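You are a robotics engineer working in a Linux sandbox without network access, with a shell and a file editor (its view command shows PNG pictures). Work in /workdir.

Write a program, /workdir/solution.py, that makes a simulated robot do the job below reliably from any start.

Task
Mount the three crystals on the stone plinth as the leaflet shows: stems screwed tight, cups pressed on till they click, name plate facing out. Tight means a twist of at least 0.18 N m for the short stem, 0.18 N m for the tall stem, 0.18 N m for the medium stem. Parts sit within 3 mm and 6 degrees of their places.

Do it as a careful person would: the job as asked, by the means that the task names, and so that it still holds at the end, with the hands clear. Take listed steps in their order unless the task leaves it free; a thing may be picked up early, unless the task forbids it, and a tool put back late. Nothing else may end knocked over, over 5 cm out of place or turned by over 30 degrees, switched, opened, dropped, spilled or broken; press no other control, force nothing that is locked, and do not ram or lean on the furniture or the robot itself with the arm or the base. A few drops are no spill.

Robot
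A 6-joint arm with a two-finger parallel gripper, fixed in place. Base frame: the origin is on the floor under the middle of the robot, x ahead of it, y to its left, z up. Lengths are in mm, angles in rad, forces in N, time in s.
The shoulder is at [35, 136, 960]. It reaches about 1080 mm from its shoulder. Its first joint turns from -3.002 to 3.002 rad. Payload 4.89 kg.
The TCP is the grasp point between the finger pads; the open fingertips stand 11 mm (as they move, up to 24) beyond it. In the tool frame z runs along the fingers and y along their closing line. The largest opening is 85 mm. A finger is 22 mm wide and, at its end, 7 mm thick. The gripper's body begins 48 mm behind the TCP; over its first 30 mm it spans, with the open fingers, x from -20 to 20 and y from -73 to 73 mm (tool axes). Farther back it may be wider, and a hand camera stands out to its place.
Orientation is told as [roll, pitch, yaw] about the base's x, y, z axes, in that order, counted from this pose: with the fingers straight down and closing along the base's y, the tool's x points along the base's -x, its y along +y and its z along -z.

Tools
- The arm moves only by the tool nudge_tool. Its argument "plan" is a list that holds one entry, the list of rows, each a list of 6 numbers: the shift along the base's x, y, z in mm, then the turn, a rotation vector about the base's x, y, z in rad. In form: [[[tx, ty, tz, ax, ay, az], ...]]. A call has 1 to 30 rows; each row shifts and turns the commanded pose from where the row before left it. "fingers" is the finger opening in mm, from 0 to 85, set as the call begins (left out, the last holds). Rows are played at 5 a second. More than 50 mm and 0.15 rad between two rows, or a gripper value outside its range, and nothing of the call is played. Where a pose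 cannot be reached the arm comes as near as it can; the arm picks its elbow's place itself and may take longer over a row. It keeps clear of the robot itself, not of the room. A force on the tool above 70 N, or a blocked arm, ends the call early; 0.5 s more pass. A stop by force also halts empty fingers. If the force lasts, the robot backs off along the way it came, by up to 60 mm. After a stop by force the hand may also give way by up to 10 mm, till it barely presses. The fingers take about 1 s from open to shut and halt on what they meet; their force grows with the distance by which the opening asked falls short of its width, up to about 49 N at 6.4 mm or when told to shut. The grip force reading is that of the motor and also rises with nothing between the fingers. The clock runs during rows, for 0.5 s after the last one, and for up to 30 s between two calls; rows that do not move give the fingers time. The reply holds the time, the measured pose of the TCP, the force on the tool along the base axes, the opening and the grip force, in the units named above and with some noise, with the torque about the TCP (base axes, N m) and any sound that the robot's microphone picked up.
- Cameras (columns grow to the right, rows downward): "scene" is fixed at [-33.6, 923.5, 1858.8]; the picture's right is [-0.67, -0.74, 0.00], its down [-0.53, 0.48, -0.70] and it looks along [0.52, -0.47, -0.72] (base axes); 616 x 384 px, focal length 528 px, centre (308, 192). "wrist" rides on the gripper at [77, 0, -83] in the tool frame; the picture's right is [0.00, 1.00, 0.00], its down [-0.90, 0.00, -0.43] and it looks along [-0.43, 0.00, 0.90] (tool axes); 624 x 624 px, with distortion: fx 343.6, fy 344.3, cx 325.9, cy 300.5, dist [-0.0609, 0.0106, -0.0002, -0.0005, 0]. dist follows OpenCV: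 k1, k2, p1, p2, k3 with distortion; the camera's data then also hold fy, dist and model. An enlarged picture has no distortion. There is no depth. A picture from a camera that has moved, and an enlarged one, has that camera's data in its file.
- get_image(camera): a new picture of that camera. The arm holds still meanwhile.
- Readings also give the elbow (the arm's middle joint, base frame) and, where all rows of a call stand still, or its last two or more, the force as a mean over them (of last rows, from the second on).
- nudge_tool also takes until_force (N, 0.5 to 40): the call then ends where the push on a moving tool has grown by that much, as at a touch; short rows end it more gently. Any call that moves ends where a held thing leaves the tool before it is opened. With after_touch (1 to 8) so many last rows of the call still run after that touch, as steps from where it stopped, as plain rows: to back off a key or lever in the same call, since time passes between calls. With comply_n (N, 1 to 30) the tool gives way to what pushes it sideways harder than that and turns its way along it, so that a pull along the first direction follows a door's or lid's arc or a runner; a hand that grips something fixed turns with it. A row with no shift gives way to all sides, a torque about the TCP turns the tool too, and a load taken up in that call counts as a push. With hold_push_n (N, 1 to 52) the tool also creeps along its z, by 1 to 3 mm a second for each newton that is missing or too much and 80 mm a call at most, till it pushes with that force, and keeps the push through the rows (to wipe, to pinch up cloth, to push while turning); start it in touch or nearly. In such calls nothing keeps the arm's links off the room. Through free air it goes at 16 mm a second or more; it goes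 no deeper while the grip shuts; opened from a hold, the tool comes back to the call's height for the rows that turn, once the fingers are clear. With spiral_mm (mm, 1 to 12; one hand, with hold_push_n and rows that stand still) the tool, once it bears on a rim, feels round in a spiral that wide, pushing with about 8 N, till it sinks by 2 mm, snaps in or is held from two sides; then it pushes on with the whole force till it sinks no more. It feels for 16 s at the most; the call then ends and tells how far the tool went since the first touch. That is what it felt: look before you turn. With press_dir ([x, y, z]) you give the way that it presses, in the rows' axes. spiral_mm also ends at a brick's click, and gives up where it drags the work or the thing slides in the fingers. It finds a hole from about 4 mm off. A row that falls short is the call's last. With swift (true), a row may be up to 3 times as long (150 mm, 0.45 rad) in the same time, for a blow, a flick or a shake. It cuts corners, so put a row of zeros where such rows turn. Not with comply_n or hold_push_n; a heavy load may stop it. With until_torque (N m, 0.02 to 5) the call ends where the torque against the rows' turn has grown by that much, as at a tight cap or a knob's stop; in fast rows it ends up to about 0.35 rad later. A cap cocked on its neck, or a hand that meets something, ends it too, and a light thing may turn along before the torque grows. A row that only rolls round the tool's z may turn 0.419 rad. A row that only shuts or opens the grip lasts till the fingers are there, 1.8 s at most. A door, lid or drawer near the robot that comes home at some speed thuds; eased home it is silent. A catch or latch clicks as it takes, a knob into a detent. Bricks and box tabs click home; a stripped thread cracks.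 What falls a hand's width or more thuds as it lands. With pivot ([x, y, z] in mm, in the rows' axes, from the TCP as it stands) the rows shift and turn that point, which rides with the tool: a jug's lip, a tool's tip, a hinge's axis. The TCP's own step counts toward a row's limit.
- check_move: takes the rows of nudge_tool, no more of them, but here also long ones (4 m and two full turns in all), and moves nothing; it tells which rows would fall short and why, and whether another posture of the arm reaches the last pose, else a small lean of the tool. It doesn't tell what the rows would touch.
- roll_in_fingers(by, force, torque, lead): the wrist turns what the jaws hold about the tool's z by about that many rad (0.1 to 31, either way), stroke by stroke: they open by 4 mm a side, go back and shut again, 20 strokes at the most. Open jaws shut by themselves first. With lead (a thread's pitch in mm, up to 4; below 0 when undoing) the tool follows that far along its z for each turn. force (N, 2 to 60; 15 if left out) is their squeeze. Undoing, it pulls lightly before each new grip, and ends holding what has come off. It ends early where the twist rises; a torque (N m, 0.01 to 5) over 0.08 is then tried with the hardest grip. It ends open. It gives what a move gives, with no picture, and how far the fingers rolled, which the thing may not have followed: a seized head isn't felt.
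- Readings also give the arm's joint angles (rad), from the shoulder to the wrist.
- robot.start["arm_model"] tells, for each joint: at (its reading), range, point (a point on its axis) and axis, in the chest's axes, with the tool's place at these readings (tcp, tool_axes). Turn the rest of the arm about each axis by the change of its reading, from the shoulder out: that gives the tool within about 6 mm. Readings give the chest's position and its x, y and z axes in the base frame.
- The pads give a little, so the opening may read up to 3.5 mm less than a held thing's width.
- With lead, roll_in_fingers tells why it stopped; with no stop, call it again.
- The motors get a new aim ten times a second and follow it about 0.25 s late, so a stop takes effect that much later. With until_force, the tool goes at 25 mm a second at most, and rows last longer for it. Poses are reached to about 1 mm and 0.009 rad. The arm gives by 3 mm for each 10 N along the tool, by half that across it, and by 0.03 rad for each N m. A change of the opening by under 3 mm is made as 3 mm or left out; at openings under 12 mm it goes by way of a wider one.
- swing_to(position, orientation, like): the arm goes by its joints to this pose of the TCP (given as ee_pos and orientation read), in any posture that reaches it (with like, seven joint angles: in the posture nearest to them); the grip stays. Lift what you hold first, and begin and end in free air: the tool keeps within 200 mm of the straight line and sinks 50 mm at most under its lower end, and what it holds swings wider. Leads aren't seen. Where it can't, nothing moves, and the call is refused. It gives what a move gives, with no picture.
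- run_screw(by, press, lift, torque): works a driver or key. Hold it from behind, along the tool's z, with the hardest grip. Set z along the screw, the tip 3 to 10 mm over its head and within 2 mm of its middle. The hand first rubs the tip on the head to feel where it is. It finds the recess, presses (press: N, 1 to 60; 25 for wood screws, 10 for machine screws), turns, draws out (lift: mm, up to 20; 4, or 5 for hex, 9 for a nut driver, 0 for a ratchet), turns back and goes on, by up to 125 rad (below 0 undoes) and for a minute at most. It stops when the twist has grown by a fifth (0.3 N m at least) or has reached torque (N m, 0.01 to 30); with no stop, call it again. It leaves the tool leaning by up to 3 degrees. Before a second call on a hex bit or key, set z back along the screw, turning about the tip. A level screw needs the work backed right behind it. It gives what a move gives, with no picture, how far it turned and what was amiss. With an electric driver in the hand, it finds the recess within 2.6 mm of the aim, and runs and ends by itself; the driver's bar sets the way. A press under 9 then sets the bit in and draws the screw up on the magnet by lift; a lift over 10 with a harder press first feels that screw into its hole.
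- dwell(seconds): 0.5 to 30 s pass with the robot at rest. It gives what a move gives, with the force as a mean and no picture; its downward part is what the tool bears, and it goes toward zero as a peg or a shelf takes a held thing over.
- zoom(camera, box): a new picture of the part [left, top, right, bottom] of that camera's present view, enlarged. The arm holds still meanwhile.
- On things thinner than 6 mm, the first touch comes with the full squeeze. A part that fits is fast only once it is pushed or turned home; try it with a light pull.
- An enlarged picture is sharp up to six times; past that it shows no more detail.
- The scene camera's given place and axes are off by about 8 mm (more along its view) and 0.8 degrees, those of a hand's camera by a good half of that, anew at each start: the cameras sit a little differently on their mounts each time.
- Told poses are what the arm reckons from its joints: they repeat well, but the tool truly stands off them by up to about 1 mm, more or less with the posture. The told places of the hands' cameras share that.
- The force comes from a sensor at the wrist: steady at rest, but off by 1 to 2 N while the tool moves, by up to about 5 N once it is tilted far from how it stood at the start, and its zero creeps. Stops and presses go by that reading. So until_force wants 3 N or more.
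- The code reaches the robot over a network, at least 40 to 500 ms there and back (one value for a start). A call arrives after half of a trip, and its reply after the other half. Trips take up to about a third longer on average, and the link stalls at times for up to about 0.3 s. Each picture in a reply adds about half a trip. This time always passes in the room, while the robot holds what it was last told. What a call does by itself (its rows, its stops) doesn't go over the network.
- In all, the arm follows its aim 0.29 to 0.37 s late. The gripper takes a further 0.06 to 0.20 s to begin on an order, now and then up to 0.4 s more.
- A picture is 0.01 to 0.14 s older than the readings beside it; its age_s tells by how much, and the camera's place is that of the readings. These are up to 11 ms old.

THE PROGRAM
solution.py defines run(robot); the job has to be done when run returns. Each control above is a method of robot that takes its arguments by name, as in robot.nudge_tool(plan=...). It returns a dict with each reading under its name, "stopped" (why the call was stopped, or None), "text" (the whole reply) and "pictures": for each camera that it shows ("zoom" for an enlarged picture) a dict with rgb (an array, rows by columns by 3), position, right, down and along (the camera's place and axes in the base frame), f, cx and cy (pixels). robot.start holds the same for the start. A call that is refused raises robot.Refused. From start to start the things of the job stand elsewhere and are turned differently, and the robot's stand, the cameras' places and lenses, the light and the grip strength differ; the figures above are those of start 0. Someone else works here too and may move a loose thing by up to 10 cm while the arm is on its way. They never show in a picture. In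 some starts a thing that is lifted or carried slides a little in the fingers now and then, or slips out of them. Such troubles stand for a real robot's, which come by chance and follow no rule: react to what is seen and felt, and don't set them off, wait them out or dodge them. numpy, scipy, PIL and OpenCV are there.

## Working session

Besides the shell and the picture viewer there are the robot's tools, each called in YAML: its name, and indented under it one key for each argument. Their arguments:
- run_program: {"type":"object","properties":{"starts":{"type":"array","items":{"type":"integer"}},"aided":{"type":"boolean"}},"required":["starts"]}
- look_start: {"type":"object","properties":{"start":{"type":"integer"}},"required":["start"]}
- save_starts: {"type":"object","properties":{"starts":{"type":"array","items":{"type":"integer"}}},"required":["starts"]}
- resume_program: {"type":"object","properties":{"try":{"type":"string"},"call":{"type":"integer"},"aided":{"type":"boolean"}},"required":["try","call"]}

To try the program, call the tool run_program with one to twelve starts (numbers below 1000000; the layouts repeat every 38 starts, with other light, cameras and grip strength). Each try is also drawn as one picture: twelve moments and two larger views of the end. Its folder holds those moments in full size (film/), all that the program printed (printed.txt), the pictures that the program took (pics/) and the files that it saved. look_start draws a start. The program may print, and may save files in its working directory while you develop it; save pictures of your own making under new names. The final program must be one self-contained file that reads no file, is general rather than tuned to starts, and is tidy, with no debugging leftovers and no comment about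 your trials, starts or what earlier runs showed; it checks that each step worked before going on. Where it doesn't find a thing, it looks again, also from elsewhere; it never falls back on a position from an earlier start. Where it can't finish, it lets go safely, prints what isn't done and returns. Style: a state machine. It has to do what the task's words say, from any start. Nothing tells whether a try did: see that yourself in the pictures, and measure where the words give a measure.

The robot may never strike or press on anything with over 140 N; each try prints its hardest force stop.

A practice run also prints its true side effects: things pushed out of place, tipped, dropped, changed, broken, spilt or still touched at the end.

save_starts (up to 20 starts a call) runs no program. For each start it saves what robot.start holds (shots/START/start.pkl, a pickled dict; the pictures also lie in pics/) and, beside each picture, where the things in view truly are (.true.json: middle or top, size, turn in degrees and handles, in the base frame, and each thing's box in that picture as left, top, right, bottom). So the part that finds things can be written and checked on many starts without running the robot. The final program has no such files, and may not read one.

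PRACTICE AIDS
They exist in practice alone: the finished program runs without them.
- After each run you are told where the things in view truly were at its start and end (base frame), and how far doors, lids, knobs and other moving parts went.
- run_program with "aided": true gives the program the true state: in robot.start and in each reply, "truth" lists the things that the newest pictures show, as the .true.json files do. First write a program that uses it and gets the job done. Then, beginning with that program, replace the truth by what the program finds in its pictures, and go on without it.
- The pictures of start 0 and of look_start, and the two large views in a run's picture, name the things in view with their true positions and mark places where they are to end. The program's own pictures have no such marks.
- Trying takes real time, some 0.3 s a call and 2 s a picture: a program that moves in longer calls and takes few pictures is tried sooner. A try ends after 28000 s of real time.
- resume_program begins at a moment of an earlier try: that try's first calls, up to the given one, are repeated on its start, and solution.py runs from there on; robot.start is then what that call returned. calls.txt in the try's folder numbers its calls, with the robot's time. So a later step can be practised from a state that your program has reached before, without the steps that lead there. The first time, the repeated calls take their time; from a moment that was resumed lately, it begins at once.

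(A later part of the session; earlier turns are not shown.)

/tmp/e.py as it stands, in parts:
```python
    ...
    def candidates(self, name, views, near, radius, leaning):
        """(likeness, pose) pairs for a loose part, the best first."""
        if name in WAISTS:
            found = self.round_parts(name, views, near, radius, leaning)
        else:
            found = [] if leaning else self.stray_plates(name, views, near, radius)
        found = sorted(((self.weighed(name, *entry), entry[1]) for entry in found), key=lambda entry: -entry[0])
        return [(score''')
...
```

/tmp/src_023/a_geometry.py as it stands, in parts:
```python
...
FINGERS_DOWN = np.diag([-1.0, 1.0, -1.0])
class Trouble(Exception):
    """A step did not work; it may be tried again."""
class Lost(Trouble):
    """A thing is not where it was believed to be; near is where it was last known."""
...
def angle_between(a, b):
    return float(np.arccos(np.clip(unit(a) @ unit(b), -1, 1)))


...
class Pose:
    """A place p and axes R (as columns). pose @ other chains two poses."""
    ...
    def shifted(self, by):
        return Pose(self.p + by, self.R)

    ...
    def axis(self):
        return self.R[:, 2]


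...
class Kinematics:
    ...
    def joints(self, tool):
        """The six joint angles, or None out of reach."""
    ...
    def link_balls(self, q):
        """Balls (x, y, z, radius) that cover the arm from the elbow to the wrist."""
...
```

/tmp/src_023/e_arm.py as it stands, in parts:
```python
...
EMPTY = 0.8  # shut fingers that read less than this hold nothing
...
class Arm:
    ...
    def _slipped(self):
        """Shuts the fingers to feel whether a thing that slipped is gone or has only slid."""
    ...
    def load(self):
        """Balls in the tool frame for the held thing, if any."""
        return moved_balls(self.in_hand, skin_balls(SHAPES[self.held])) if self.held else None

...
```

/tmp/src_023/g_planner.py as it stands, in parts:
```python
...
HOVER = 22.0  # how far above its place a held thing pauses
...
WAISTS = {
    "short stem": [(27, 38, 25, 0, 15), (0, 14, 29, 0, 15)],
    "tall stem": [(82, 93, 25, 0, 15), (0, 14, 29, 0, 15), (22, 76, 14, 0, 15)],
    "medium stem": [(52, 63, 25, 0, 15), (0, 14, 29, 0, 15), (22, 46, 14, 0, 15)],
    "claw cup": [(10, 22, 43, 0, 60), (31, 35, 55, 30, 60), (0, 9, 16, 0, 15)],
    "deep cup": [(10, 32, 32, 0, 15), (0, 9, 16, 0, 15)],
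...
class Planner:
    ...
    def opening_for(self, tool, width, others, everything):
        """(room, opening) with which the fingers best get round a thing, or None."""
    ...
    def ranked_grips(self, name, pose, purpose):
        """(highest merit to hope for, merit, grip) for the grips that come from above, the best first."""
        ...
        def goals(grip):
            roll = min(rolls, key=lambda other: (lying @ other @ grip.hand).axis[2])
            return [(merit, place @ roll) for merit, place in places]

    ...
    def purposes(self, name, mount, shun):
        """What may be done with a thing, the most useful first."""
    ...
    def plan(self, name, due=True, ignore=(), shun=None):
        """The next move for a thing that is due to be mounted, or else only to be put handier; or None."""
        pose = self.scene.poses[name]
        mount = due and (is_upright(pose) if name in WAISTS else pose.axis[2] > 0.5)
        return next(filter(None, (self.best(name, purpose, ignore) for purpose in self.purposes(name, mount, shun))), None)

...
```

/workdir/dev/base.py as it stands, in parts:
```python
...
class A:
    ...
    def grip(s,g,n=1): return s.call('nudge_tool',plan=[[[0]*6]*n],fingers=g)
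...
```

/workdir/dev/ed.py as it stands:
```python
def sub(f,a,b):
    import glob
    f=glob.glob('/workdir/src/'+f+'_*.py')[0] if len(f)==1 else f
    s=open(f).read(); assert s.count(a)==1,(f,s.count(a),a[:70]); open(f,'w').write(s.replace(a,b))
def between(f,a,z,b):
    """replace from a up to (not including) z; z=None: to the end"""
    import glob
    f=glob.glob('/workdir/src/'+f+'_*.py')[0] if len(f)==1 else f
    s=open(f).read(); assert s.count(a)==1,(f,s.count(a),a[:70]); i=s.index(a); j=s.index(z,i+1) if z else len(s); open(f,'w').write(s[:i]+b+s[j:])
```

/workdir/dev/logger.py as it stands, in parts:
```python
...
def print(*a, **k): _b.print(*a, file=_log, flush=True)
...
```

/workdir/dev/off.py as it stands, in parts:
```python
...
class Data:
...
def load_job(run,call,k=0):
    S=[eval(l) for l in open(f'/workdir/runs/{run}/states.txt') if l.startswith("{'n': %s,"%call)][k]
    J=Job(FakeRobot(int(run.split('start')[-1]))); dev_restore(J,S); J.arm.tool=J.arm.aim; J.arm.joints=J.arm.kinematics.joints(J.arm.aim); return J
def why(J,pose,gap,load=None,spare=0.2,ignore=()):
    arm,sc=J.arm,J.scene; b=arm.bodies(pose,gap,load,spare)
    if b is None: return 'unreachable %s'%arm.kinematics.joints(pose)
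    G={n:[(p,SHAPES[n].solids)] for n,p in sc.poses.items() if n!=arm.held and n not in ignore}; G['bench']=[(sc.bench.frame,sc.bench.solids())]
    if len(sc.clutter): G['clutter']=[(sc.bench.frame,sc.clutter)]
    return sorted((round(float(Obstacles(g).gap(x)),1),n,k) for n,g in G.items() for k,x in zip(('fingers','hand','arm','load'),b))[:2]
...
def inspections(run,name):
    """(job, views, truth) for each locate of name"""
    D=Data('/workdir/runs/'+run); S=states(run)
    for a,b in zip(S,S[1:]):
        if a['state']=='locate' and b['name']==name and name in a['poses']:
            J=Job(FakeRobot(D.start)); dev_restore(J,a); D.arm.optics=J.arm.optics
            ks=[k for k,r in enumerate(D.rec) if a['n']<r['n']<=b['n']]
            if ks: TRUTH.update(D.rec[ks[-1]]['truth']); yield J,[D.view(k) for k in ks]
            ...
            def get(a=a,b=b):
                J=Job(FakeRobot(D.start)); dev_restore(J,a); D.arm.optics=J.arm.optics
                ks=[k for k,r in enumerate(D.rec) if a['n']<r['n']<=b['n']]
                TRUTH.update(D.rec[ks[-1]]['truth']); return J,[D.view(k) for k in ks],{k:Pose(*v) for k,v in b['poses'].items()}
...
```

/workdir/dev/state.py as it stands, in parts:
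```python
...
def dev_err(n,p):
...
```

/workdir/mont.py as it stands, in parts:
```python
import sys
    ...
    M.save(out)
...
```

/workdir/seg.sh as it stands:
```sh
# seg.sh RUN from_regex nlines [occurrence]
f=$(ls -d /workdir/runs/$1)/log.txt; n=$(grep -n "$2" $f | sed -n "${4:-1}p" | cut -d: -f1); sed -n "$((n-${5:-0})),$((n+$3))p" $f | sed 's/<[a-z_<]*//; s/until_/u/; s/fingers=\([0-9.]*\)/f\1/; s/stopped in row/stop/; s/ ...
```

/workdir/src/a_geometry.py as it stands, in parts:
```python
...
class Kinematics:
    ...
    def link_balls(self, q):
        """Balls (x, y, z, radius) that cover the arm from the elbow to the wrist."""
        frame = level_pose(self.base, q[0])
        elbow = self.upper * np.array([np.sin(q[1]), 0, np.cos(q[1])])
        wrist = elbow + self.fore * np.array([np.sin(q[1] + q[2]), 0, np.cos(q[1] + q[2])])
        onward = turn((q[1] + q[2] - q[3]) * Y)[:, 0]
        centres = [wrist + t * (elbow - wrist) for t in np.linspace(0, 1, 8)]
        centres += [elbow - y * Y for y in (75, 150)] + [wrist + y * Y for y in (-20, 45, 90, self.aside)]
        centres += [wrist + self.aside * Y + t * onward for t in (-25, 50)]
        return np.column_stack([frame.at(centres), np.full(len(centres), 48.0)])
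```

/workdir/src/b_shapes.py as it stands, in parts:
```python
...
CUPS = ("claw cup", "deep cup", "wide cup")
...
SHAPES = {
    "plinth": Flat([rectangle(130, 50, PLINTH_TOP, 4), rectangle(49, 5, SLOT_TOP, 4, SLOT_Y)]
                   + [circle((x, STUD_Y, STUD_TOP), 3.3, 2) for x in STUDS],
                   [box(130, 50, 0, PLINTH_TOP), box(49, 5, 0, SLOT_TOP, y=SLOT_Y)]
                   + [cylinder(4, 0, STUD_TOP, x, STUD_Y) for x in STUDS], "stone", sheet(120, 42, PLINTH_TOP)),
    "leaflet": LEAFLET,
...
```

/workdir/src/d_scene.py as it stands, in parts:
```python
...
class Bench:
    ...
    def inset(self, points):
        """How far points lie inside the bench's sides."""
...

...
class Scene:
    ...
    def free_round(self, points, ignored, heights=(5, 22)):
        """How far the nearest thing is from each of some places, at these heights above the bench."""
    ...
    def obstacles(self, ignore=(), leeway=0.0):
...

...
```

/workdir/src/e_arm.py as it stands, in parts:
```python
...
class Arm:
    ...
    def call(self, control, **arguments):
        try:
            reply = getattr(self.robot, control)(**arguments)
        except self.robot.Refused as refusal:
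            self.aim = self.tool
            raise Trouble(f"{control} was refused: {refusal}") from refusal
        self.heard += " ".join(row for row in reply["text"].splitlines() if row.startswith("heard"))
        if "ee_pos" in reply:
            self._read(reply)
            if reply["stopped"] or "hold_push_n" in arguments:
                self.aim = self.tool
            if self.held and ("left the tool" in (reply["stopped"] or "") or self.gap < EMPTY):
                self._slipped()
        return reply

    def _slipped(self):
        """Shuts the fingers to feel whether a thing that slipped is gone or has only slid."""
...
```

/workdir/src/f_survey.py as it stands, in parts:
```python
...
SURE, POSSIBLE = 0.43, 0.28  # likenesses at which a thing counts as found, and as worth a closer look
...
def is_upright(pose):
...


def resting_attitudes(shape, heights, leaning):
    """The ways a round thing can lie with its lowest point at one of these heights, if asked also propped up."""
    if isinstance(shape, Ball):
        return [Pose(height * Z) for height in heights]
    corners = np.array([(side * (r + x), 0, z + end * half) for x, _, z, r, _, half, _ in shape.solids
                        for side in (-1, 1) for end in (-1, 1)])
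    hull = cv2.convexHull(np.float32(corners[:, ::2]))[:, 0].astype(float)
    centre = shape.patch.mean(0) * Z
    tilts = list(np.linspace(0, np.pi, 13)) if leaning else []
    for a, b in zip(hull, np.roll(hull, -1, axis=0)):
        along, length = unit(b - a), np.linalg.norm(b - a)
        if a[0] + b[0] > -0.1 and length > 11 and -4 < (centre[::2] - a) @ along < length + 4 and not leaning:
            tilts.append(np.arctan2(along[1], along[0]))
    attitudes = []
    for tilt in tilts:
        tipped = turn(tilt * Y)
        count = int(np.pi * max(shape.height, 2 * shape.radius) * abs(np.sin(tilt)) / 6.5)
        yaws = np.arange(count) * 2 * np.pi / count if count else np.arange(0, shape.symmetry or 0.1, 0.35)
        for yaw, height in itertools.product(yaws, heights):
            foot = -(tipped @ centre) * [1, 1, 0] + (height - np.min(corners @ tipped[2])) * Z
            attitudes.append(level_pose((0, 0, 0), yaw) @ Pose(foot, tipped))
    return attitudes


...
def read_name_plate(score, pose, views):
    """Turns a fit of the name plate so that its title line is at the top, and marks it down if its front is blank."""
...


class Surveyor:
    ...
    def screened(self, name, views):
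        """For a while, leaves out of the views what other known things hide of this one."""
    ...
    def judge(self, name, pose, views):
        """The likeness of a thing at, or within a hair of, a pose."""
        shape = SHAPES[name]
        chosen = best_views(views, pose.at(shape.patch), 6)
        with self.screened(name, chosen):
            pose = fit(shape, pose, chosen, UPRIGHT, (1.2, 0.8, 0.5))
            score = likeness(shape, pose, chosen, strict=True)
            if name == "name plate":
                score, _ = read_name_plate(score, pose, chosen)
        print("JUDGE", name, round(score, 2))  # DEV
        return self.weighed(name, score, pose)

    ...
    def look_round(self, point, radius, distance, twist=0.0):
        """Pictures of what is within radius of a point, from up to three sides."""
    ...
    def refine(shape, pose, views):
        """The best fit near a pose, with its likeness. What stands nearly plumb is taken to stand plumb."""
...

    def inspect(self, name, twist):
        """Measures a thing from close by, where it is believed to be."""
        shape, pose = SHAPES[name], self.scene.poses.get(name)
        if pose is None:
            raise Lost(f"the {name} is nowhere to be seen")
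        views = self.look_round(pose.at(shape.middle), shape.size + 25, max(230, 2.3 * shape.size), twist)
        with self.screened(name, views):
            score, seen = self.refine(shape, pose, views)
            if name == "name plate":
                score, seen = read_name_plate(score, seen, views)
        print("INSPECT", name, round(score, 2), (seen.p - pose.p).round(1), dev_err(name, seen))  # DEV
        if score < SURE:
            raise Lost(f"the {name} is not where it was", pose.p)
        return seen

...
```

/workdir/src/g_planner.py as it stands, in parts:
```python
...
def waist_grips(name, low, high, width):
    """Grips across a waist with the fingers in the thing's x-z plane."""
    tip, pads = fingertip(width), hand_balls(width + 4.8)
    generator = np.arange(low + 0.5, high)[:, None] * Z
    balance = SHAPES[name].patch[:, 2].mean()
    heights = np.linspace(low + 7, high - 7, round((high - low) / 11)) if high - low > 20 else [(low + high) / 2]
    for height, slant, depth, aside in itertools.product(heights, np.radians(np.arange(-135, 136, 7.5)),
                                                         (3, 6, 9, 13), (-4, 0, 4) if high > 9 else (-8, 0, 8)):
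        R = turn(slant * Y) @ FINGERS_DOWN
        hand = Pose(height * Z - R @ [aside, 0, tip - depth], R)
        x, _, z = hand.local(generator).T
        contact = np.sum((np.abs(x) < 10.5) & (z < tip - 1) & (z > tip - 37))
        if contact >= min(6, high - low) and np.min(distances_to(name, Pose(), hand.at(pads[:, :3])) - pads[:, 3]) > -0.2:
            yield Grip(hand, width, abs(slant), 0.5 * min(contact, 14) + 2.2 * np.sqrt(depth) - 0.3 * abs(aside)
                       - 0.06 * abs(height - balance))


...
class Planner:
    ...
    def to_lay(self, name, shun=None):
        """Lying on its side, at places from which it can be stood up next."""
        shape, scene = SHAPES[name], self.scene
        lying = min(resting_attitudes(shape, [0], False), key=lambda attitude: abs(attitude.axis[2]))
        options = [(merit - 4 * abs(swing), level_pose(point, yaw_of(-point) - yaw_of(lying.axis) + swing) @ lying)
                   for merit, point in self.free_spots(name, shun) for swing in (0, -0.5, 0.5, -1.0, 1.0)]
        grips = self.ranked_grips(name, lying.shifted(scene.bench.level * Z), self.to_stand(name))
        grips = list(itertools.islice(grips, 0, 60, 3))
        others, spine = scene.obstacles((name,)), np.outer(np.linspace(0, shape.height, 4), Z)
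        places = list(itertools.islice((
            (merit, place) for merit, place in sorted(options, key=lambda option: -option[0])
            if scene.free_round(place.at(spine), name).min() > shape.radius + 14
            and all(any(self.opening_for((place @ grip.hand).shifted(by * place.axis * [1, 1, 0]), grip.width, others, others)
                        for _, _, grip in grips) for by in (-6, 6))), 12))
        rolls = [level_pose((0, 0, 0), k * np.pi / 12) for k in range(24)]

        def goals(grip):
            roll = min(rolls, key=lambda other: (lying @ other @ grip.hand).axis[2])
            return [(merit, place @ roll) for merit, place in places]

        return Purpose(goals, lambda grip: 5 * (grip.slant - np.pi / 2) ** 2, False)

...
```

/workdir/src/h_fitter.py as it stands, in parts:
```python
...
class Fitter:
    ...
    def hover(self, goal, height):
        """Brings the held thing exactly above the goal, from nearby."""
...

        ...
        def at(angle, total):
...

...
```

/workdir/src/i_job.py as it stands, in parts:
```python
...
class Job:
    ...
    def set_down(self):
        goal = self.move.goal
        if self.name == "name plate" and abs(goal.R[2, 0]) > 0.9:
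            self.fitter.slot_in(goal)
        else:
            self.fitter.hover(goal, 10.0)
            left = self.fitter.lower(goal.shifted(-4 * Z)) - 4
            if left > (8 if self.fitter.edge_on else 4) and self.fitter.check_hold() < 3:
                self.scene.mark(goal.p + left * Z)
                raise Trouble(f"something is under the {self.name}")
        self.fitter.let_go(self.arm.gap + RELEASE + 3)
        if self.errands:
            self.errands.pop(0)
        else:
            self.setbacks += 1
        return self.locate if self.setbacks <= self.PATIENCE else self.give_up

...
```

View /tmp/z.png

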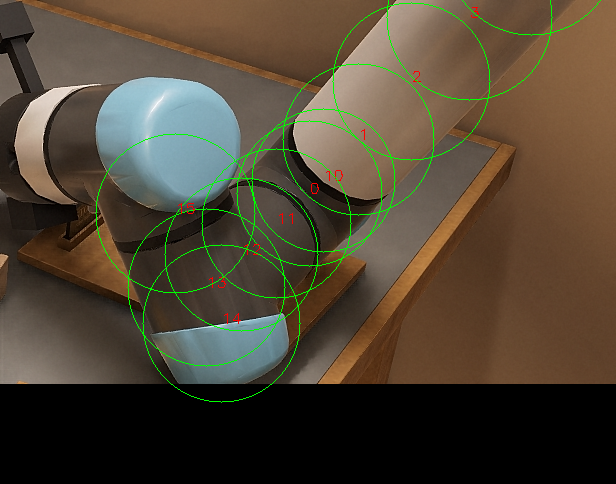

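```bash
cd /workdir && cat > /tmp/ov.py <<'E'
exec(open('/workdir/dev/off.py').read())
p,q=pickle.load(open('runs/025_start16/z.pkl','rb'))
J=load_job('024_start16',753)
D=Data('/workdir/runs/024_start16')
T={}
for r in D.rec:
    if r['n']<=760: T.update(r['truth'])
for n,t in T.items():
    print(n,t['centre'],t['size'],t.get('tilt'),t.get('foot_top_z'), J.scene.poses[n].p.round() if n in J.scene.poses else None)
print(J.scene.bench.frame.p,J.scene.bench.low,J.scene.bench.high, J.scene.bench.inset(np.array([596,-36,740.])))
E
python /tmp/ov.py; grep -n "leant on" runs/02[2-5]*/log.txt | cut -c1-330
```

```text
stone plinth [783.0, 205.0, 764.0] [260.0, 100.0, 49.0] 0 [740.0, 789.0] None
step plate [797.0, 208.0, 776.0] [220.0, 44.0, 5.0] 0 [774.0, 779.0] [796. 208. 774.]
name plate [741.0, -38.0, 765.0] [90.0, 3.0, 30.0] 0 [750.0, 780.0] [741. -38. 749.]
rose quartz ball [784.0, 286.0, 864.0] [48.0, 48.0, 48.0] 0 [840.0, 888.0] [783. 286. 840.]
amethyst point [839.0, -147.0, 799.0] [23.0, 26.0, 76.0] 1 [761.0, 837.0] [871.  -9. 751.]
selenite tower [891.0, 188.0, 774.0] [38.0, 38.0, 68.0] 0 [740.0, 808.0] [891. 188. 739.]
short stem [784.0, 286.0, 806.0] [29.0, 29.0, 54.0] 0 [779.0, 833.0] [783. 286. 779.]
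claw cup [784.0, 286.0, 841.0] [55.0, 49.0, 34.0] 0 [824.0, 858.0] [783. 286. 824.]
tall stem [797.0, 207.0, 833.0] [29.0, 29.0, 109.0] 0 [779.0, 888.0] [796. 208. 779.]
deep cup [797.0, 207.0, 895.0] [32.0, 32.0, 32.0] 0 [879.0, 911.0] [796. 207. 879.]
medium stem [810.0, 128.0, 818.0] [29.0, 29.0, 79.0] 0 [779.0, 858.0] [809. 128. 779.]
wide cup [810.0, 128.0, 860.0] [44.0, 44.0, 21.0] 0 [849.0, 870.0] [809. 128. 849.]
plate rest [652.0, 233.0, 749.0] [170.0, 60.0, 19.0] 0 [740.0, 759.0] [651. 233. 739.]
peg board [750.0, 485.0, 749.0] [140.0, 200.0, 19.0] 0 [740.0, 759.0] [750. 485. 739.]
crystal stand leaflet [1058.0, 102.0, 873.0] [420.0, 193.0, 265.0] 0 [740.0, 1005.0] None
crystal board [667.0, -35.0, 749.0] [140.0, 200.0, 18.0] 0 [740.0, 758.0] [666. -35. 739.]
blue plug [748.0, 776.0, 746.0] [13.0, 13.0, 46.0] 90 [740.0, 753.0] None
runs/022_start3/log.txt:232:#146 t291 travel<carry 13 | [620.0,-194.0,804.2] [-0.302,-0.003,-1.929] F[0.6,-0.8,-1.4] M[0.13,0.11,-0.01] g2.9/34 the forearm leant on something, up to 25 N; stops so far: 1; stopped in row 13: the arm was blocked (forearm on something outside)
runs/024_start16/log.txt:1141:#755 t1575 lower<set_down 14 until_force=4.0| [841.2,-7.8,797.6] [-0.017,1.056,2.601] F[-1.1,0.1,-2.8] M[-0.10,-0.26,0.10] g26.0/38 the forearm leant on something, up to 81 N; hardest press of base, trunk or arm so far: 80 N; stops so far: 1; stopped in row 10: the arm was blocked (forearm on someth
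runs/024_start16/log.txt:1402:#915 t1925 lower<set_down 14 until_force=4.0| [831.4,-127.6,774.7] [-0.033,1.058,2.066] F[-1.9,-0.9,-2.2] M[-0.09,-0.16,0.30] g2.8/33 the forearm leant on something, up to 75 N; hardest press of base, trunk or arm so far: 80 N; stops so far: 2; stopped in row 14: the arm was blocked (forearm on some
runs/024_start16/log.txt:1404:#916 t1926 fingers<let_go<set_down 1 fingers=15.8| [831.0,-127.6,774.2] [-0.025,1.056,2.073] F[-1.8,-1.1,-1.8] M[-0.15,-0.14,0.22] g15.9/0 the forearm leant on something, up to 18 N; hardest press of base, trunk or arm so far: 80 N; stops so far: 2
runs/024_start16/log.txt:1405:#917 t1928 let_go<set_down 5 | [811.0,-94.2,794.9] [-0.021,1.054,2.077] F[-0.2,-1.0,-2.0] M[-0.15,-0.08,0.13] g15.9/0 the forearm leant on something, up to 9 N; hardest press of base, trunk or arm so far: 80 N; stops so far: 2Traceback (most recent call last):
  File "/tmp/ov.py", line 9, in <module>
    print(n,t['centre'],t['size'],t.get('tilt'),t.get('foot_top_z'), J.scene.poses[n].p.round() if n in J.scene.poses else None)
                        ~^^^^^^^^
KeyError: 'size'
```

```bash
cd /workdir && python - <<'E'
exec(open('/workdir/dev/ed.py').read())
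sub('a',"for t in np.linspace(0, 1, 8)]","for t in np.linspace(-0.1, 1, 9)]")
sub('a',"for t in (-25, 50)]","for t in (-48, -10, 50)]")
E
cat > /tmp/ov.py <<'E'
exec(open('/workdir/dev/off.py').read())
J=load_job('024_start16',753)
for p,o in (([840.3,-11.3,789.2],[-0.007,1.045,2.609]),([831.4,-127.6,774.7],[-0.033,1.058,2.066])):
    tool=Pose(p,Rotation.from_euler('xyz',o).as_matrix()@FINGERS_DOWN)
    print(why(J,tool,26,ignore=('name plate',)), J.arm.kinematics.link_balls(J.arm.kinematics.joints(tool))[[0,-3]])
E
python /tmp/ov.py; sed -n 240,331p src/c_vision.py
```

```text
[(-11.3, 'crystal board', 'arm'), (-0.6, 'bench', 'arm')] [[612.95 -37.64 791.51  48.  ]
 [578.88  99.04 786.4   48.  ]]
[(-14.0, 'crystal board', 'arm'), (-2.3, 'bench', 'arm')] [[661.03 -73.21 786.63  48.  ]
 [624.44  66.29 784.71  48.  ]]
LEVEL = (5, 5, 0, 0, 0, 0.2)
UPRIGHT = (5, 5, 5, 0, 0, 0.2)
FREE = (5, 5, 5, 0.15, 0.15, 0.15)


def fit(shape, pose, views, give, spreads=(2.5, 1.5, 0.9, 0.5, 0.3), axes=np.eye(3)):
    """Refines a thing's pose; give holds the freedom of its shifts and turns along the axes."""
    basis = np.kron(np.eye(2), axes)
    for spread in spreads:
        middle = pose.at(shape.patch.mean(0))
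        found = traces(views, shape, pose, 3 * spread)
        step = basis @ solve(found, [trace.lever(middle) @ basis for trace in found], spread, give)
        pose = pose.turned(turn(step[3:]), middle).shifted(step[:3])
    return pose


def calibrate(optics, plinth, views):
    """Fits the plinth's pose and the camera's offset on its mount together."""
    for spread in (6, 5, 4, 3, 2, 1.5, 1, 0.7, 0.5, 0.5, 0.4):
        found = traces(views, SHAPES["plinth"], plinth, 3 * spread)
        levers = [np.hstack([t.lever(plinth.p), -t.lever(t.view.camera.p) @ np.kron(np.eye(2), t.view.camera.R)])
                  for t in found]
        step = solve(found, levers, spread, (8, 8, 2, 0, 0, 0.1, 4, 4, 4, 0.008, 0.008, 0.008))
        plinth = plinth.turned(turn(step[3:6]), plinth.p).shifted(step[:3])
        optics.offset = optics.offset @ Pose(step[6:9], turn(step[9:]))
    return plinth


def likeness(shape, pose, views, spread=0.6, least=1.0, strict=False):
    """From 0 to 1: how much of the outline shows there, in at least so many views.

    Its colour must be right too; for pale things only if strict, as the hand's shadow dulls them from close by.
    """
    found = traces(views, shape, pose, 3 * spread)
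    if not found:
        return 0.0
    edge = sum(trace.found(spread) for trace in found) / (sum(trace.weights.sum() for trace in found) + 3)
    patch = pose.at(shape.patch)
    tones = np.concatenate([t.view.colour(t.colour, patch)[t.view.sees(patch)] for t in found])
    excused = shape.colour in ("white", "stone", "pink") and not strict
    colour = max(ramp(tones.sum() / (len(tones) + 1e-6), 0.15, 0.7), 0.85 * excused)
    return float(edge * colour * min(1.0, len(tones) / len(patch) / least))


def sweep(shape, views, spots, attitudes, grain, keep, count=4, allowed=lambda pose: True):
    """Tries the thing at all spots (n x 3) in all attitudes (poses relative to a spot); the best poses."""
    scores = np.zeros((len(attitudes), len(spots)), np.float32)
    size = np.abs(shape.patch - shape.patch.mean(0)).max()
    tiles = np.unique(np.floor(spots[:, :2] / (70 * grain)), axis=0, return_inverse=True)[1].ravel()
    for tile in np.unique(tiles):
        members = np.flatnonzero(tiles == tile)
        middle = spots[members].mean(0)
        around = np.vstack([spots[members][::1 + len(members) // 20] + size * d for d in (X, -X, Y, -Y)])
        votes, seen = np.zeros((2, len(attitudes), len(members)))
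        for view in best_views(views, around, count):
            view = view.plumb(middle[2], grain)
            eye, (rows, columns) = view.camera.p, view.free.shape
            table = view.edge_votes * (view.free > 0)
            for k, attitude in enumerate(attitudes):
                pose = attitude.shifted(middle)
                outline = shape.outline(pose.local(eye))
                outline = outline[::1 + len(outline) // 70]
                points, patch = pose.at(outline[:, :3]), pose.at(shape.patch[::1 + len(shape.patch) // 14])
                uv = view.project(points)
                along = view.project(points + outline[:, 3:6] @ pose.R.T) - uv
                weights = outline[:, 6] * np.linalg.norm(along, axis=1)
                bins = np.rint(np.arctan2(along[:, 0], -along[:, 1]) / np.pi * view.BINS).astype(int) % view.BINS
                shifts = np.rint((spots[members] - middle)[:, :2] * [-1, 1] / view.grain(patch.mean(0))).astype(int)
                pixels = np.rint(np.vstack([uv, view.project(patch)])).astype(int)
                u = np.clip(shifts[:, :1] + pixels[:, 0], 0, columns - 1)
                index = np.clip(shifts[:, 1:] + pixels[:, 1], 0, rows - 1) * columns + u
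                edge = table.take(index[:, :len(uv)] + bins * rows * columns) @ (0.01 * weights / weights.sum())
                shown = view.free.take(index[:, len(uv):]).mean(1)
                tone = view.colour_map(shape.colour_from(pose.local(eye))).take(index[:, len(uv):]).mean(1)
                votes[k] += edge * ramp(tone / (255 * shown + 1e-6), 0.1, 0.8)
                seen[k] += shown
        scores[:, members] = votes / (seen + 0.3)
    best, tried = [], []
    column = 0 if isinstance(shape, Flat) else 2
    while len(best) < keep and len(tried) < 6 * keep and scores.size and scores.max() > 0.08:
        k, n = np.unravel_index(np.argmax(scores), scores.shape)
        pose = attitudes[k].shifted(spots[n])
        tried.append(n)
        best += [pose] * int(allowed(pose))
        away = np.linalg.norm(spots - spots[n], axis=1) / grain
        alike = [other.R[:, column] @ pose.R[:, column] > 0.9 for other in attitudes]
        scores[np.ix_(alike, away < 6)] = 0
        if np.sum(away[tried] < 14) >= 3:
            scores[:, away < 14] = 0
    return best
```

```bash
cd /workdir && grep -ho "stopped in row [0-9]*: [a-z ]*" runs/02[2-5]*/log.txt | sed 's/row [0-9]*//' | sort | uniq -c; cat > /tmp/ov.py <<'E'
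exec(open('/workdir/dev/off.py').read())
for run,call in (('024_start18',815),('024_start23',800)):
    J=load_job(run,call); n=J.name; p=J.scene.poses[n]
    print(run,n,p.p,p.axis,J.scene.bench.level)
    for pur in J.planner.purposes(n,False,None):
        g=list(J.planner.ranked_grips(n,p,pur)); print(len(g),[(x[2].width,round(np.degrees(x[2].slant))) for x in g[:60:6]])
        oth=J.scene.obstacles((n,)); ev=J.scene.obstacles()
        ok=[x for x in g[::3] if J.planner.opening_for(p@x[2].hand,x[2].width,oth,ev)]
        print(' ok',len(ok),collections.Counter((x[2].width,round(np.degrees(x[2].slant))) for x in ok))
        if ok: print(' goals',len(pur.goals(ok[0][2])))
    print([round(np.degrees(angle_between(a.axis,Z))) for a in resting_attitudes(SHAPES[n],[0],False)])
E
OMP_NUM_THREADS=1 timeout 500 python /tmp/ov.py
```

```text
      9 stopped in : it sank and bears again
      4 stopped in : the arm was blocked 
     17 stopped in : the held thing left the tool
     53 stopped in : the torque grew by the amount asked
    236 stopped in : touch
024_start18 wide cup [601.32 254.98 760.57] [-0.01 -0.01 -1.  ] 739.465
0 []
 ok 0 Counter()
0 []
 ok 0 Counter()
[180, 0, 34, 34, 34, 34, 34, 34, 34, 34, 34, 34, 34, 90, 90, 90, 90, 90, 90, 90, 90, 90, 90, 90, 90, 90, 90, 90, 90, 90, 90, 90, 90, 90]
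024_start23 wide cup [703.09   7.11 760.17] [-0.02 -0.   -1.  ] 739.356
0 []
 ok 0 Counter()
0 []
 ok 0 Counter()
[180, 0, 34, 34, 34, 34, 34, 34, 34, 34, 34, 34, 34, 90, 90, 90, 90, 90, 90, 90, 90, 90, 90, 90, 90, 90, 90, 90, 90, 90, 90, 90, 90, 90]
```

```bash
cd /workdir && grep -n "arm was blocked" runs/*/log.txt | grep -v "forearm on" | cut -c1-300; ./seg.sh 022_start3 'leant on' 2 1 6; grep -n "INSPECT amethyst" runs/024_start17/log.txt
```

```text
#142 fingers 1 f0.0| [712.0,-55.6,789.6] [0.002,0.000,-1.651] F[0.3,-0.7,0.0] M[0.08,0.09,0.02] g2.9/34 
#143 fingers 1 f0.0| [712.0,-55.6,789.6] [0.002,0.000,-1.651] F[0.3,-0.7,-0.0] M[0.11,0.08,0.01] g2.9/34 
#144 pic72 picture_hold
HOLD name plate stay 0.68 0.2 slid 0.8 9.6 held: err[0.0,0.2,-1.0] tilt 0/0 yaw+0.4 seen: err[0.0,0.1,-0.9] tilt 0/0 yaw+0.4
#145 lift 5 uforce=16.0| [712.0,-55.7,813.0] [0.002,0.000,-1.651] F[0.1,-0.1,-1.3] M[0.02,0.02,-0.01] g2.9/34 
== carry name plate (call 145, cpu 106, real 380)
#146 travel 13 | [620.0,-194.0,804.2] [-0.302,-0.003,-1.929] F[0.6,-0.8,-1.4] M[0.13,0.11,-0.01] g2.9/34 the forearm leant on something, up to 25 N; stops so far: 1; stop 13: the arm was blo
Setback: the arm was held up on its way (stop 13: the arm was blocked (forearm on something outside); the commanded pose is now the measured one).
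== recover name plate (call 146, cpu 107, real 387)
1202:INSPECT amethyst point 0.85 [ 0.2  0.5 -0.7] err[-0.3,0.3,-17.2] tilt 180/0
1235:INSPECT amethyst point 0.64 [-0.2  4.6 -2.3] err[-17.1,-0.7,0.5] tilt 90/90
1275:INSPECT amethyst point 0.02 [-6.  -3.4 10.6] err[-17.4,-22.6,21.3] tilt 15/103
1336:INSPECT amethyst point 0.89 [ 0.2  0.1 -0.7] err[-0.1,-0.0,-0.6] tilt 103/103
1368:INSPECT amethyst point 0.87 [ 0.4  0.8 -0. ] err[-0.5,0.5,0.4] tilt 0/0
1404:INSPECT amethyst point 0.78 [0.4 0.2 1.1] err[-0.3,-0.5,0.6] tilt 0/0
1651:INSPECT amethyst point 0.8 [-0.3 -0.1  0.1] err[0.4,-0.6,0.7] tilt 0/0
```

```bash
cd /workdir && sed -n '1150,1280p' runs/024_start17/log.txt | grep -v "^#" | cut -c1-170; cat > /tmp/ov.py <<'E'
exec(open('/workdir/dev/off.py').read())
J=load_job('022_start3',145)
for p,o in (([620.0,-194.0,804.2],[-0.302,-0.003,-1.929]),):
    tool=Pose(p,Rotation.from_euler('xyz',o).as_matrix()@FINGERS_DOWN)
    B=J.arm.kinematics.link_balls(J.arm.kinematics.joints(tool))
    print(why(J,tool,3,ignore=('name plate',)), B, J.scene.bench.inset(B[:,:3]))
E
python /tmp/ov.py
```

```text
INSPECT rose quartz ball 0.96 [ 0.2  0.1 -0.5] err[-0.1,0.1,-0.1] tilt 0/0
== decide rose quartz ball (call 753, cpu 248, real 2225)
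MISFIT rose quartz ball 320.0 -99.6 0.0
MISFIT rose quartz ball 320.0 -99.6 0.0
== grasp rose quartz ball (call 753, cpu 250, real 2226)
MOVE rose quartz ball True w 48 slant 0 open 64 merit 16.5 [788. 138. 840.] 1.0
LAST LOOK rose quartz ball 0.3 0.93 err[-0.1,0.1,-0.1] tilt 0/0
HOLD rose quartz ball stay 0.84 0.2 slid 0.89 0.5 held: err[-0.1,-0.7,-0.1] tilt 0/0 seen: err[-0.2,-0.6,0.1] tilt 0/0
== carry rose quartz ball (call 761, cpu 250, real 2238)
HOLD rose quartz ball stay 0.75 0.3 slid 0.76 0.5 held: err[0.5,-0.2,-0.2] tilt 0/1 seen: err[0.5,-0.0,-0.3] tilt 0/1
== insert rose quartz ball (call 763, cpu 250, real 2245)
PLINTH 0.71 0.4 err[-0.4,-0.2,0.0] tilt 0/0 yaw-0.3
LOWERED rose quartz ball 0.9
== release rose quartz ball (call 766, cpu 250, real 2251)
== locate rose quartz ball (call 768, cpu 250, real 2254)
INSPECT rose quartz ball 0.89 [-0.1 -0.1  1.1] err[-0.5,-0.1,0.6] tilt 0/1
== decide rose quartz ball (call 774, cpu 251, real 2262)
MISFIT rose quartz ball 0.2 1.1 0.0
MISFIT rose quartz ball 0.2 1.1 0.0
Mounted: rose quartz ball.
== locate rose quartz ball (call 774, cpu 251, real 2262)
INSPECT amethyst point 0.85 [ 0.2  0.5 -0.7] err[-0.3,0.3,-17.2] tilt 180/0
== decide amethyst point (call 780, cpu 251, real 2271)
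MISFIT amethyst point 316.7 -83.7 3.137
MISFIT amethyst point 316.7 -83.7 3.137
== grasp amethyst point (call 780, cpu 255, real 2275)
MOVE amethyst point False w 22.5 slant 120 open 38.5 merit 6.8 [ 709. -335.  752.] 0.0
LAST LOOK amethyst point 0.5 0.6 err[-0.3,0.3,-17.2] tilt 180/0
HOLD amethyst point stay 0.22 0.8 slid 0.23 1.0 held: err[-0.4,-0.9,-17.2] tilt 180/0 seen: err[0.1,-0.8,-17.8] tilt 180/0
== carry amethyst point (call 788, cpu 256, real 2289)
HOLD amethyst point stay 0.56 0.2 slid 0.57 0.9 held: err[-17.9,-0.6,0.7] tilt 90/90 seen: err[-18.5,-0.6,0.3] tilt 90/90
== set_down amethyst point (call 790, cpu 256, real 2296)
LOWERED amethyst point 5.8
== locate amethyst point (call 794, cpu 256, real 2304)
INSPECT amethyst point 0.64 [-0.2  4.6 -2.3] err[-17.1,-0.7,0.5] tilt 90/90
== decide amethyst point (call 800, cpu 257, real 2313)
MISFIT amethyst point 395.7 -141.1 1.567
MISFIT amethyst point 395.7 -141.1 1.567
== grasp amethyst point (call 800, cpu 257, real 2313)
MOVE amethyst point False w 25 slant 60 open 41 merit 10.2 [ 677. -336.  740.] 1.0
LAST LOOK amethyst point 0.1 0.74 err[-17.1,-0.7,0.5] tilt 90/90
HOLD amethyst point stay 0.7 0.6 slid 0.71 0.8 held: err[-17.1,-1.0,0.5] tilt 90/90 seen: err[-17.1,-0.9,0.9] tilt 89/90
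== carry amethyst point (call 808, cpu 257, real 2325)
HOLD amethyst point stay 0.7 0.2 slid 0.7 0.3 held: err[-0.1,0.4,17.7] tilt 1/180 seen: err[0.1,0.9,17.6] tilt 1/180
== set_down amethyst point (call 810, cpu 258, real 2331)
LOWERED amethyst point -5.5
== locate amethyst point (call 817, cpu 258, real 2345)
Setback: the arm was held up on its way (None).
== recover amethyst point (call 818, cpu 258, real 2347)
== locate amethyst point (call 818, cpu 258, real 2347)
INSPECT amethyst point 0.02 [-6.  -3.4 10.6] err[-17.4,-22.6,21.3] tilt 15/103
Setback: the amethyst point is not where it was.
== recover amethyst point (call 824, cpu 258, real 2356)
== search amethyst point (call 824, cpu 258, real 2356)
[(-20.3, 'bench', 'arm'), (37.6, 'bench', 'fingers')] [[ 563.43 -300.45 1040.36   48.  ]
 [ 526.98 -278.68 1073.56   48.  ]
 [ 490.53 -256.92 1106.76   48.  ]
 [ 454.07 -235.15 1139.97   48.  ]
 [ 417.62 -213.39 1173.17   48.  ]
 [ 381.17 -191.62 1206.37   48.  ]
 [ 344.72 -169.85 1239.57   48.  ]
 [ 308.27 -148.09 1272.77   48.  ]
 [ 271.82 -126.32 1305.97   48.  ]
 [ 233.37 -190.72 1305.97   48.  ]
 [ 194.92 -255.11 1305.97   48.  ]
 [ 526.66 -301.79 1064.51   48.  ]
 [ 559.99 -245.98 1064.51   48.  ]
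 [ 583.06 -207.35 1064.51   48.  ]
 [ 605.6  -169.59 1064.51   48.  ]
 [ 566.2  -146.06 1078.55   48.  ]
 [ 597.39 -164.69 1067.43   48.  ]
 [ 646.65 -194.1  1049.88   48.  ]] [  28.95   41.55    5.14  -31.28  -67.69 -104.1  -140.52 -176.93 -213.34 -251.91 -290.47   27.67   74.62   97.76  120.37   81.    112.17  135.15]
```

```bash
cd /workdir && rm -rf /tmp/src_025 && cp -r src /tmp/src_025 && python - <<'E'
exec(open('/workdir/dev/ed.py').read())
sub('f',"""    attitudes = []
    for tilt in tilts:
""","""    attitudes = []
    for tilt in (tilt for tilt in tilts if abs(tilt) < 2.4 or shape.height < 40):  # only a cup stands on its head
""")
sub('f',"""            if name == "name plate":
                score, seen = read_name_plate(score, seen, views)
        print("INSPECT\"""","""            if name == "name plate":
                score, seen = read_name_plate(score, seen, views)
            elif name in WAISTS and (score < SURE or not is_upright(seen)):
                score, seen = max([(score, seen), *self.rivals(name, pose, views)], key=lambda entry: entry[0])
        print("INSPECT\"""")
sub('f',"""    def inspect(self, name, twist):""","""    def rivals(self, name, pose, views):
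        \"\"\"Convincing (likeness, pose) pairs for a round part about there, which may lie quite another way.\"\"\"
        shape = SHAPES[name]
        found = [self.refine(shape, other, views) for leaning in (False, True)
                 for _, other in self.candidates(name, views, pose.at(shape.middle), 30, leaning)[:2]]
        print("RIVALS", [round(score, 2) for score, _ in found])  # DEV
        return [(score - 0.02, other) for score, other in found if score > SURE + 0.1]

    def inspect(self, name, twist):""")
sub('e',"""            if self.held and ("left the tool" in (reply["stopped"] or "") or self.gap < EMPTY):
                self._slipped()
""","""            if self.held and ("left the tool" in (reply["stopped"] or "") or self.gap < EMPTY):
                self._slipped()
            if "blocked" in (reply["stopped"] or ""):
                raise Trouble("the arm met something")
""")
sub('i',"self.fitter.hover(goal, 10.0)","self.fitter.hover(goal, HOVER)")
sub('g',"""    for height, slant, depth, aside in itertools.product(heights, np.radians(np.arange(-135, 136, 7.5)),
                                                         (3, 6, 9, 13), (-4, 0, 4) if high > 9 else (-8, 0, 8)):
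""","""    slants, asides = np.radians(np.arange(-142.5, 143, 7.5)), (-9, -4, 0, 4, 9) if name in CUPS else (-4, 0, 4)
    for height, slant, depth, aside in itertools.product(heights, slants, (3, 6, 9, 13), asides):
""")
sub('g',"""        lying = min(resting_attitudes(shape, [0], False), key=lambda attitude: abs(attitude.axis[2]))
""","""        shallow = shape.height < 1.5 * shape.radius  # would roll on its rim; let go aslant, it sinks onto its boss
        lying = min(resting_attitudes(shape, [0], shallow), key=lambda attitude: abs(attitude.axis[2] - 0.3 * shallow))
""")
E
cat > /tmp/ov.py <<'E'
exec(open('/workdir/dev/off.py').read())
for run,call in (('024_start18',815),('024_start23',800)):
    J=load_job(run,call); n=J.name; p=J.scene.poses[n]
    t=time.time(); m=J.planner.plan(n)
    print(run,n,m and (m.grip.width,np.degrees(m.grip.slant),m.merit,m.goal.p,m.goal.axis),time.time()-t)
for J,views in inspections('024_start17','amethyst point'):
    n='amethyst point'; p=J.scene.poses[n]; t=time.time()
    with J.surveyor.screened(n,views):
        s,q=J.surveyor.refine(SHAPES[n],p,views); print(round(s,2),dev_err(n,q))
        for s,q in J.surveyor.rivals(n,p,views): print('   ',round(s,2),dev_err(n,q))
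    print(time.time()-t)
E
OMP_NUM_THREADS=1 timeout 500 python /tmp/ov.py
```

```text
024_start18 wide cup (16, np.float64(127.50000000000001), np.float64(1.4504361356632192), array([684.73, -75.29, 758.26]), array([-0.96,  0.11,  0.26])) 3.6520817279815674
024_start23 wide cup None 1.649277687072754
0.85 err[-0.3,0.3,-17.2] tilt 180/0Traceback (most recent call last):
  File "/tmp/ov.py", line 10, in <module>
    for s,q in J.surveyor.rivals(n,p,views): print('   ',round(s,2),dev_err(n,q))
               ~~~~~~~~~~~~~~~~~^^^^^^^^^^^
  File "/tmp/allsrc_10160.py", line 1670, in rivals
    for _, other in self.candidates(name, views, pose.at(shape.middle), 30, leaning)[:2]]
                    ~~~~~~~~~~~~~~~^^^^^^^^^^^^^^^^^^^^^^^^^^^^^^^^^^^^^^^^^^^^^^^^^
  File "/tmp/allsrc_10160.py", line 1576, in candidates
    found = self.round_parts(name, views, near, radius, leaning)
  File "/tmp/allsrc_10160.py", line 1553, in round_parts
    spots = self.spots(views, shape, near, radius, 3.0, min(20.0, shape.height / 2), 0.4)
  File "/tmp/allsrc_10160.py", line 1358, in spots
    tone = sum(mosaic(views, points + height * Z, kind)[0] for kind in kinds)
  File "/tmp/allsrc_10160.py", line 1358, in <genexpr>
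    tone = sum(mosaic(views, points + height * Z, kind)[0] for kind in kinds)
               ~~~~~~^^^^^^^^^^^^^^^^^^^^^^^^^^^^^^^^^^
  File "/tmp/allsrc_10160.py", line 874, in mosaic
    seen = view.sees(points)
  File "/tmp/allsrc_10160.py", line 577, in sees
    return seen & ~self.screens.hide(points, self.camera.p) if self.screens else seen
                   ~~~~~~~~~~~~~~~~~^^^^^^^^^^^^^^^^^^^^^^^
  File "/tmp/allsrc_10160.py", line 961, in hide
    rays = points[:, None] + unit(eye - points)[:, None] * np.linspace(2.0, 8.0, 10)[:, None] ** 2
                             ~~~~~~~~~~~~~~~~~~~~~~~~~~~~^~~~~~~~~~~~~~~~~~~~~~~~~~~~~~~~~~~~~~~~~
ValueError: operands could not be broadcast together with shapes (20,1,20,3) (10,1) 
```

```bash
cd /workdir && python - <<'E'
exec(open('/workdir/dev/ed.py').read())
between('f',"    def rivals(self, name, pose, views):","        print(\"INSPECT\"",'''    def measure(self, name, pose, views):
        with self.screened(name, views):
            entry = self.refine(SHAPES[name], pose, views)
            return read_name_plate(*entry, views) if name == "name plate" else entry

    def rivals(self, name, pose, views):
        """Convincing (likeness, pose) pairs for a round part about there, which may lie quite another way."""
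        found = [self.measure(name, other, views) for leaning in (False, True)
                 for _, other in self.candidates(name, views, pose.at(SHAPES[name].middle), 30, leaning)[:2]]
        print("RIVALS", [round(score, 2) for score, _ in found])  # DEV
        return [(score - 0.02, other) for score, other in found if score > SURE + 0.1]

    def inspect(self, name, twist):
        """Measures a thing from close by, where it is believed to be."""
        shape, pose = SHAPES[name], self.scene.poses.get(name)
        if pose is None:
            raise Lost(f"the {name} is nowhere to be seen")
        views = self.look_round(pose.at(shape.middle), shape.size + 25, max(230, 2.3 * shape.size), twist)
        score, seen = self.measure(name, pose, views)
        if name in WAISTS and (score < SURE or not is_upright(seen)):
            score, seen = max([(score, seen), *self.rivals(name, pose, views)], key=lambda entry: entry[0])
''')
E
cat > /tmp/ov.py <<'E'
exec(open('/workdir/dev/off.py').read())
for J,views in inspections('024_start17','amethyst point'):
    n='amethyst point'; p=J.scene.poses[n]; t=time.time()
    s,q=J.surveyor.measure(n,p,views); print(round(s,2),dev_err(n,q))
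    for s,q in J.surveyor.rivals(n,p,views): print('   ',round(s,2),dev_err(n,q))
    print(time.time()-t)
for run,call in (('024_start23',800),):
    J=load_job(run,call); n=J.name; p=J.scene.poses[n]
    print(run,n,p.p,p.axis,J.scene.bench.level, J.scene.free_round(p.p[None],n))
    for pur in J.planner.purposes(n,False,None):
        g=list(J.planner.ranked_grips(n,p,pur)); print(len(g),collections.Counter((x[2].width,round(np.degrees(x[2].slant))) for x in g))
        oth=J.scene.obstacles((n,)); ev=J.scene.obstacles()
        ok=[x for x in g if J.planner.opening_for(p@x[2].hand,x[2].width,oth,ev)]
        print(' ok',len(ok),collections.Counter((x[2].width,round(np.degrees(x[2].slant))) for x in ok))
        if ok: 
            print(' goals',len(pur.goals(ok[0][2])))
            for x in ok[::8]: print(x[2].width,round(np.degrees(x[2].slant)),[why(J,(g@x[2].hand).shifted(3.5*Z),x[2].width+10,spare=0.8,ignore=(n,))[0] for _,g in pur.goals(x[2])[:4]])
E
OMP_NUM_THREADS=1 timeout 500 python /tmp/ov.py
```

```text
0.85 err[-0.3,0.3,-17.2] tilt 180/0
RIVALS [0.87, 0.87]
    0.85 err[-0.4,0.3,0.8] tilt 0/0
    0.85 err[-0.4,0.3,0.8] tilt 0/0
1.9416420459747314
0.64 err[-17.1,-0.7,0.5] tilt 90/90
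RIVALS [0.87, 0.64, 0.87, 0.64]
    0.85 err[0.6,-0.4,0.5] tilt 90/90
    0.62 err[-17.1,-0.7,0.5] tilt 90/90
    0.85 err[0.6,-0.4,0.5] tilt 90/90
    0.62 err[-17.1,-0.7,0.5] tilt 90/90
2.237212896347046
0.02 err[-16.5,-23.6,21.7] tilt 12/103
RIVALS [0.9, 0.77, 0.9]
    0.88 err[-0.2,0.0,0.1] tilt 103/103
    0.75 err[8.5,15.5,4.4] tilt 77/103
    0.88 err[-0.2,0.0,0.1] tilt 103/103
1.9142234325408936
0.89 err[-0.1,-0.0,-0.6] tilt 103/103
RIVALS [0.89, 0.67, 0.89, 0.67]
    0.87 err[-0.1,-0.0,-0.6] tilt 103/103
    0.65 err[8.5,15.4,3.5] tilt 77/103
    0.87 err[-0.1,-0.0,-0.6] tilt 103/103
    0.65 err[8.5,15.4,3.5] tilt 77/103
3.2999887466430664
0.87 err[-0.5,0.5,0.4] tilt 0/0
RIVALS [0.87, 0.23, 0.87, 0.87]
    0.85 err[-0.5,0.5,0.4] tilt 0/0
    0.85 err[-0.5,0.5,0.4] tilt 0/0
    0.85 err[-0.5,0.5,0.4] tilt 0/0
1.929187536239624
0.78 err[-0.3,-0.5,0.6] tilt 0/0
RIVALS []
0.5689287185668945
024_start23 wide cup [703.09   7.11 760.17] [-0.02 -0.   -1.  ] 739.356 [42.6]
0 Counter()
 ok 0 Counter()
303 Counter({(16, 135): 48, (16, 142): 48, (44, 135): 48, (44, 142): 48, (16, 128): 39, (16, 120): 24, (44, 128): 24, (44, 120): 24})
 ok 113 Counter({(16, 135): 27, (16, 142): 27, (44, 142): 17, (16, 128): 13, (16, 120): 9, (44, 135): 9, (44, 128): 8, (44, 120): 3})
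 goals 12
16 135 ['u', 'u', 'u', 'u']
16 135 [(-32.1, 'medium stem', 'hand'), (-23.3, 'plinth', 'hand'), 'u', (-32.5, 'tall stem', 'hand')]
16 135 [(-32.1, 'medium stem', 'hand'), (-23.3, 'plinth', 'hand'), 'u', (-32.5, 'tall stem', 'hand')]
16 135 [(-32.1, 'medium stem', 'hand'), (-23.3, 'plinth', 'hand'), 'u', (-32.5, 'tall stem', 'hand')]
16 135 [(-32.1, 'medium stem', 'hand'), (-23.3, 'plinth', 'hand'), 'u', (-32.5, 'tall stem', 'hand')]
16 142 ['u', 'u', 'u', 'u']
16 142 ['u', 'u', 'u', 'u']
16 128 ['u', 'u', 'u', 'u']
16 128 ['u', 'u', 'u', 'u']
16 120 ['u', 'u', 'u', 'u']
44 142 ['u', 'u', 'u', 'u']
44 142 [(-35.3, 'plinth', 'hand'), 'u', 'u', (-35.3, 'plinth', 'hand')]
44 142 [(-35.3, 'plinth', 'hand'), 'u', 'u', (-35.3, 'plinth', 'hand')]
44 142 ['u', 'u', 'u', 'u']
44 120 ['u', 'u', 'u', 'u']
```

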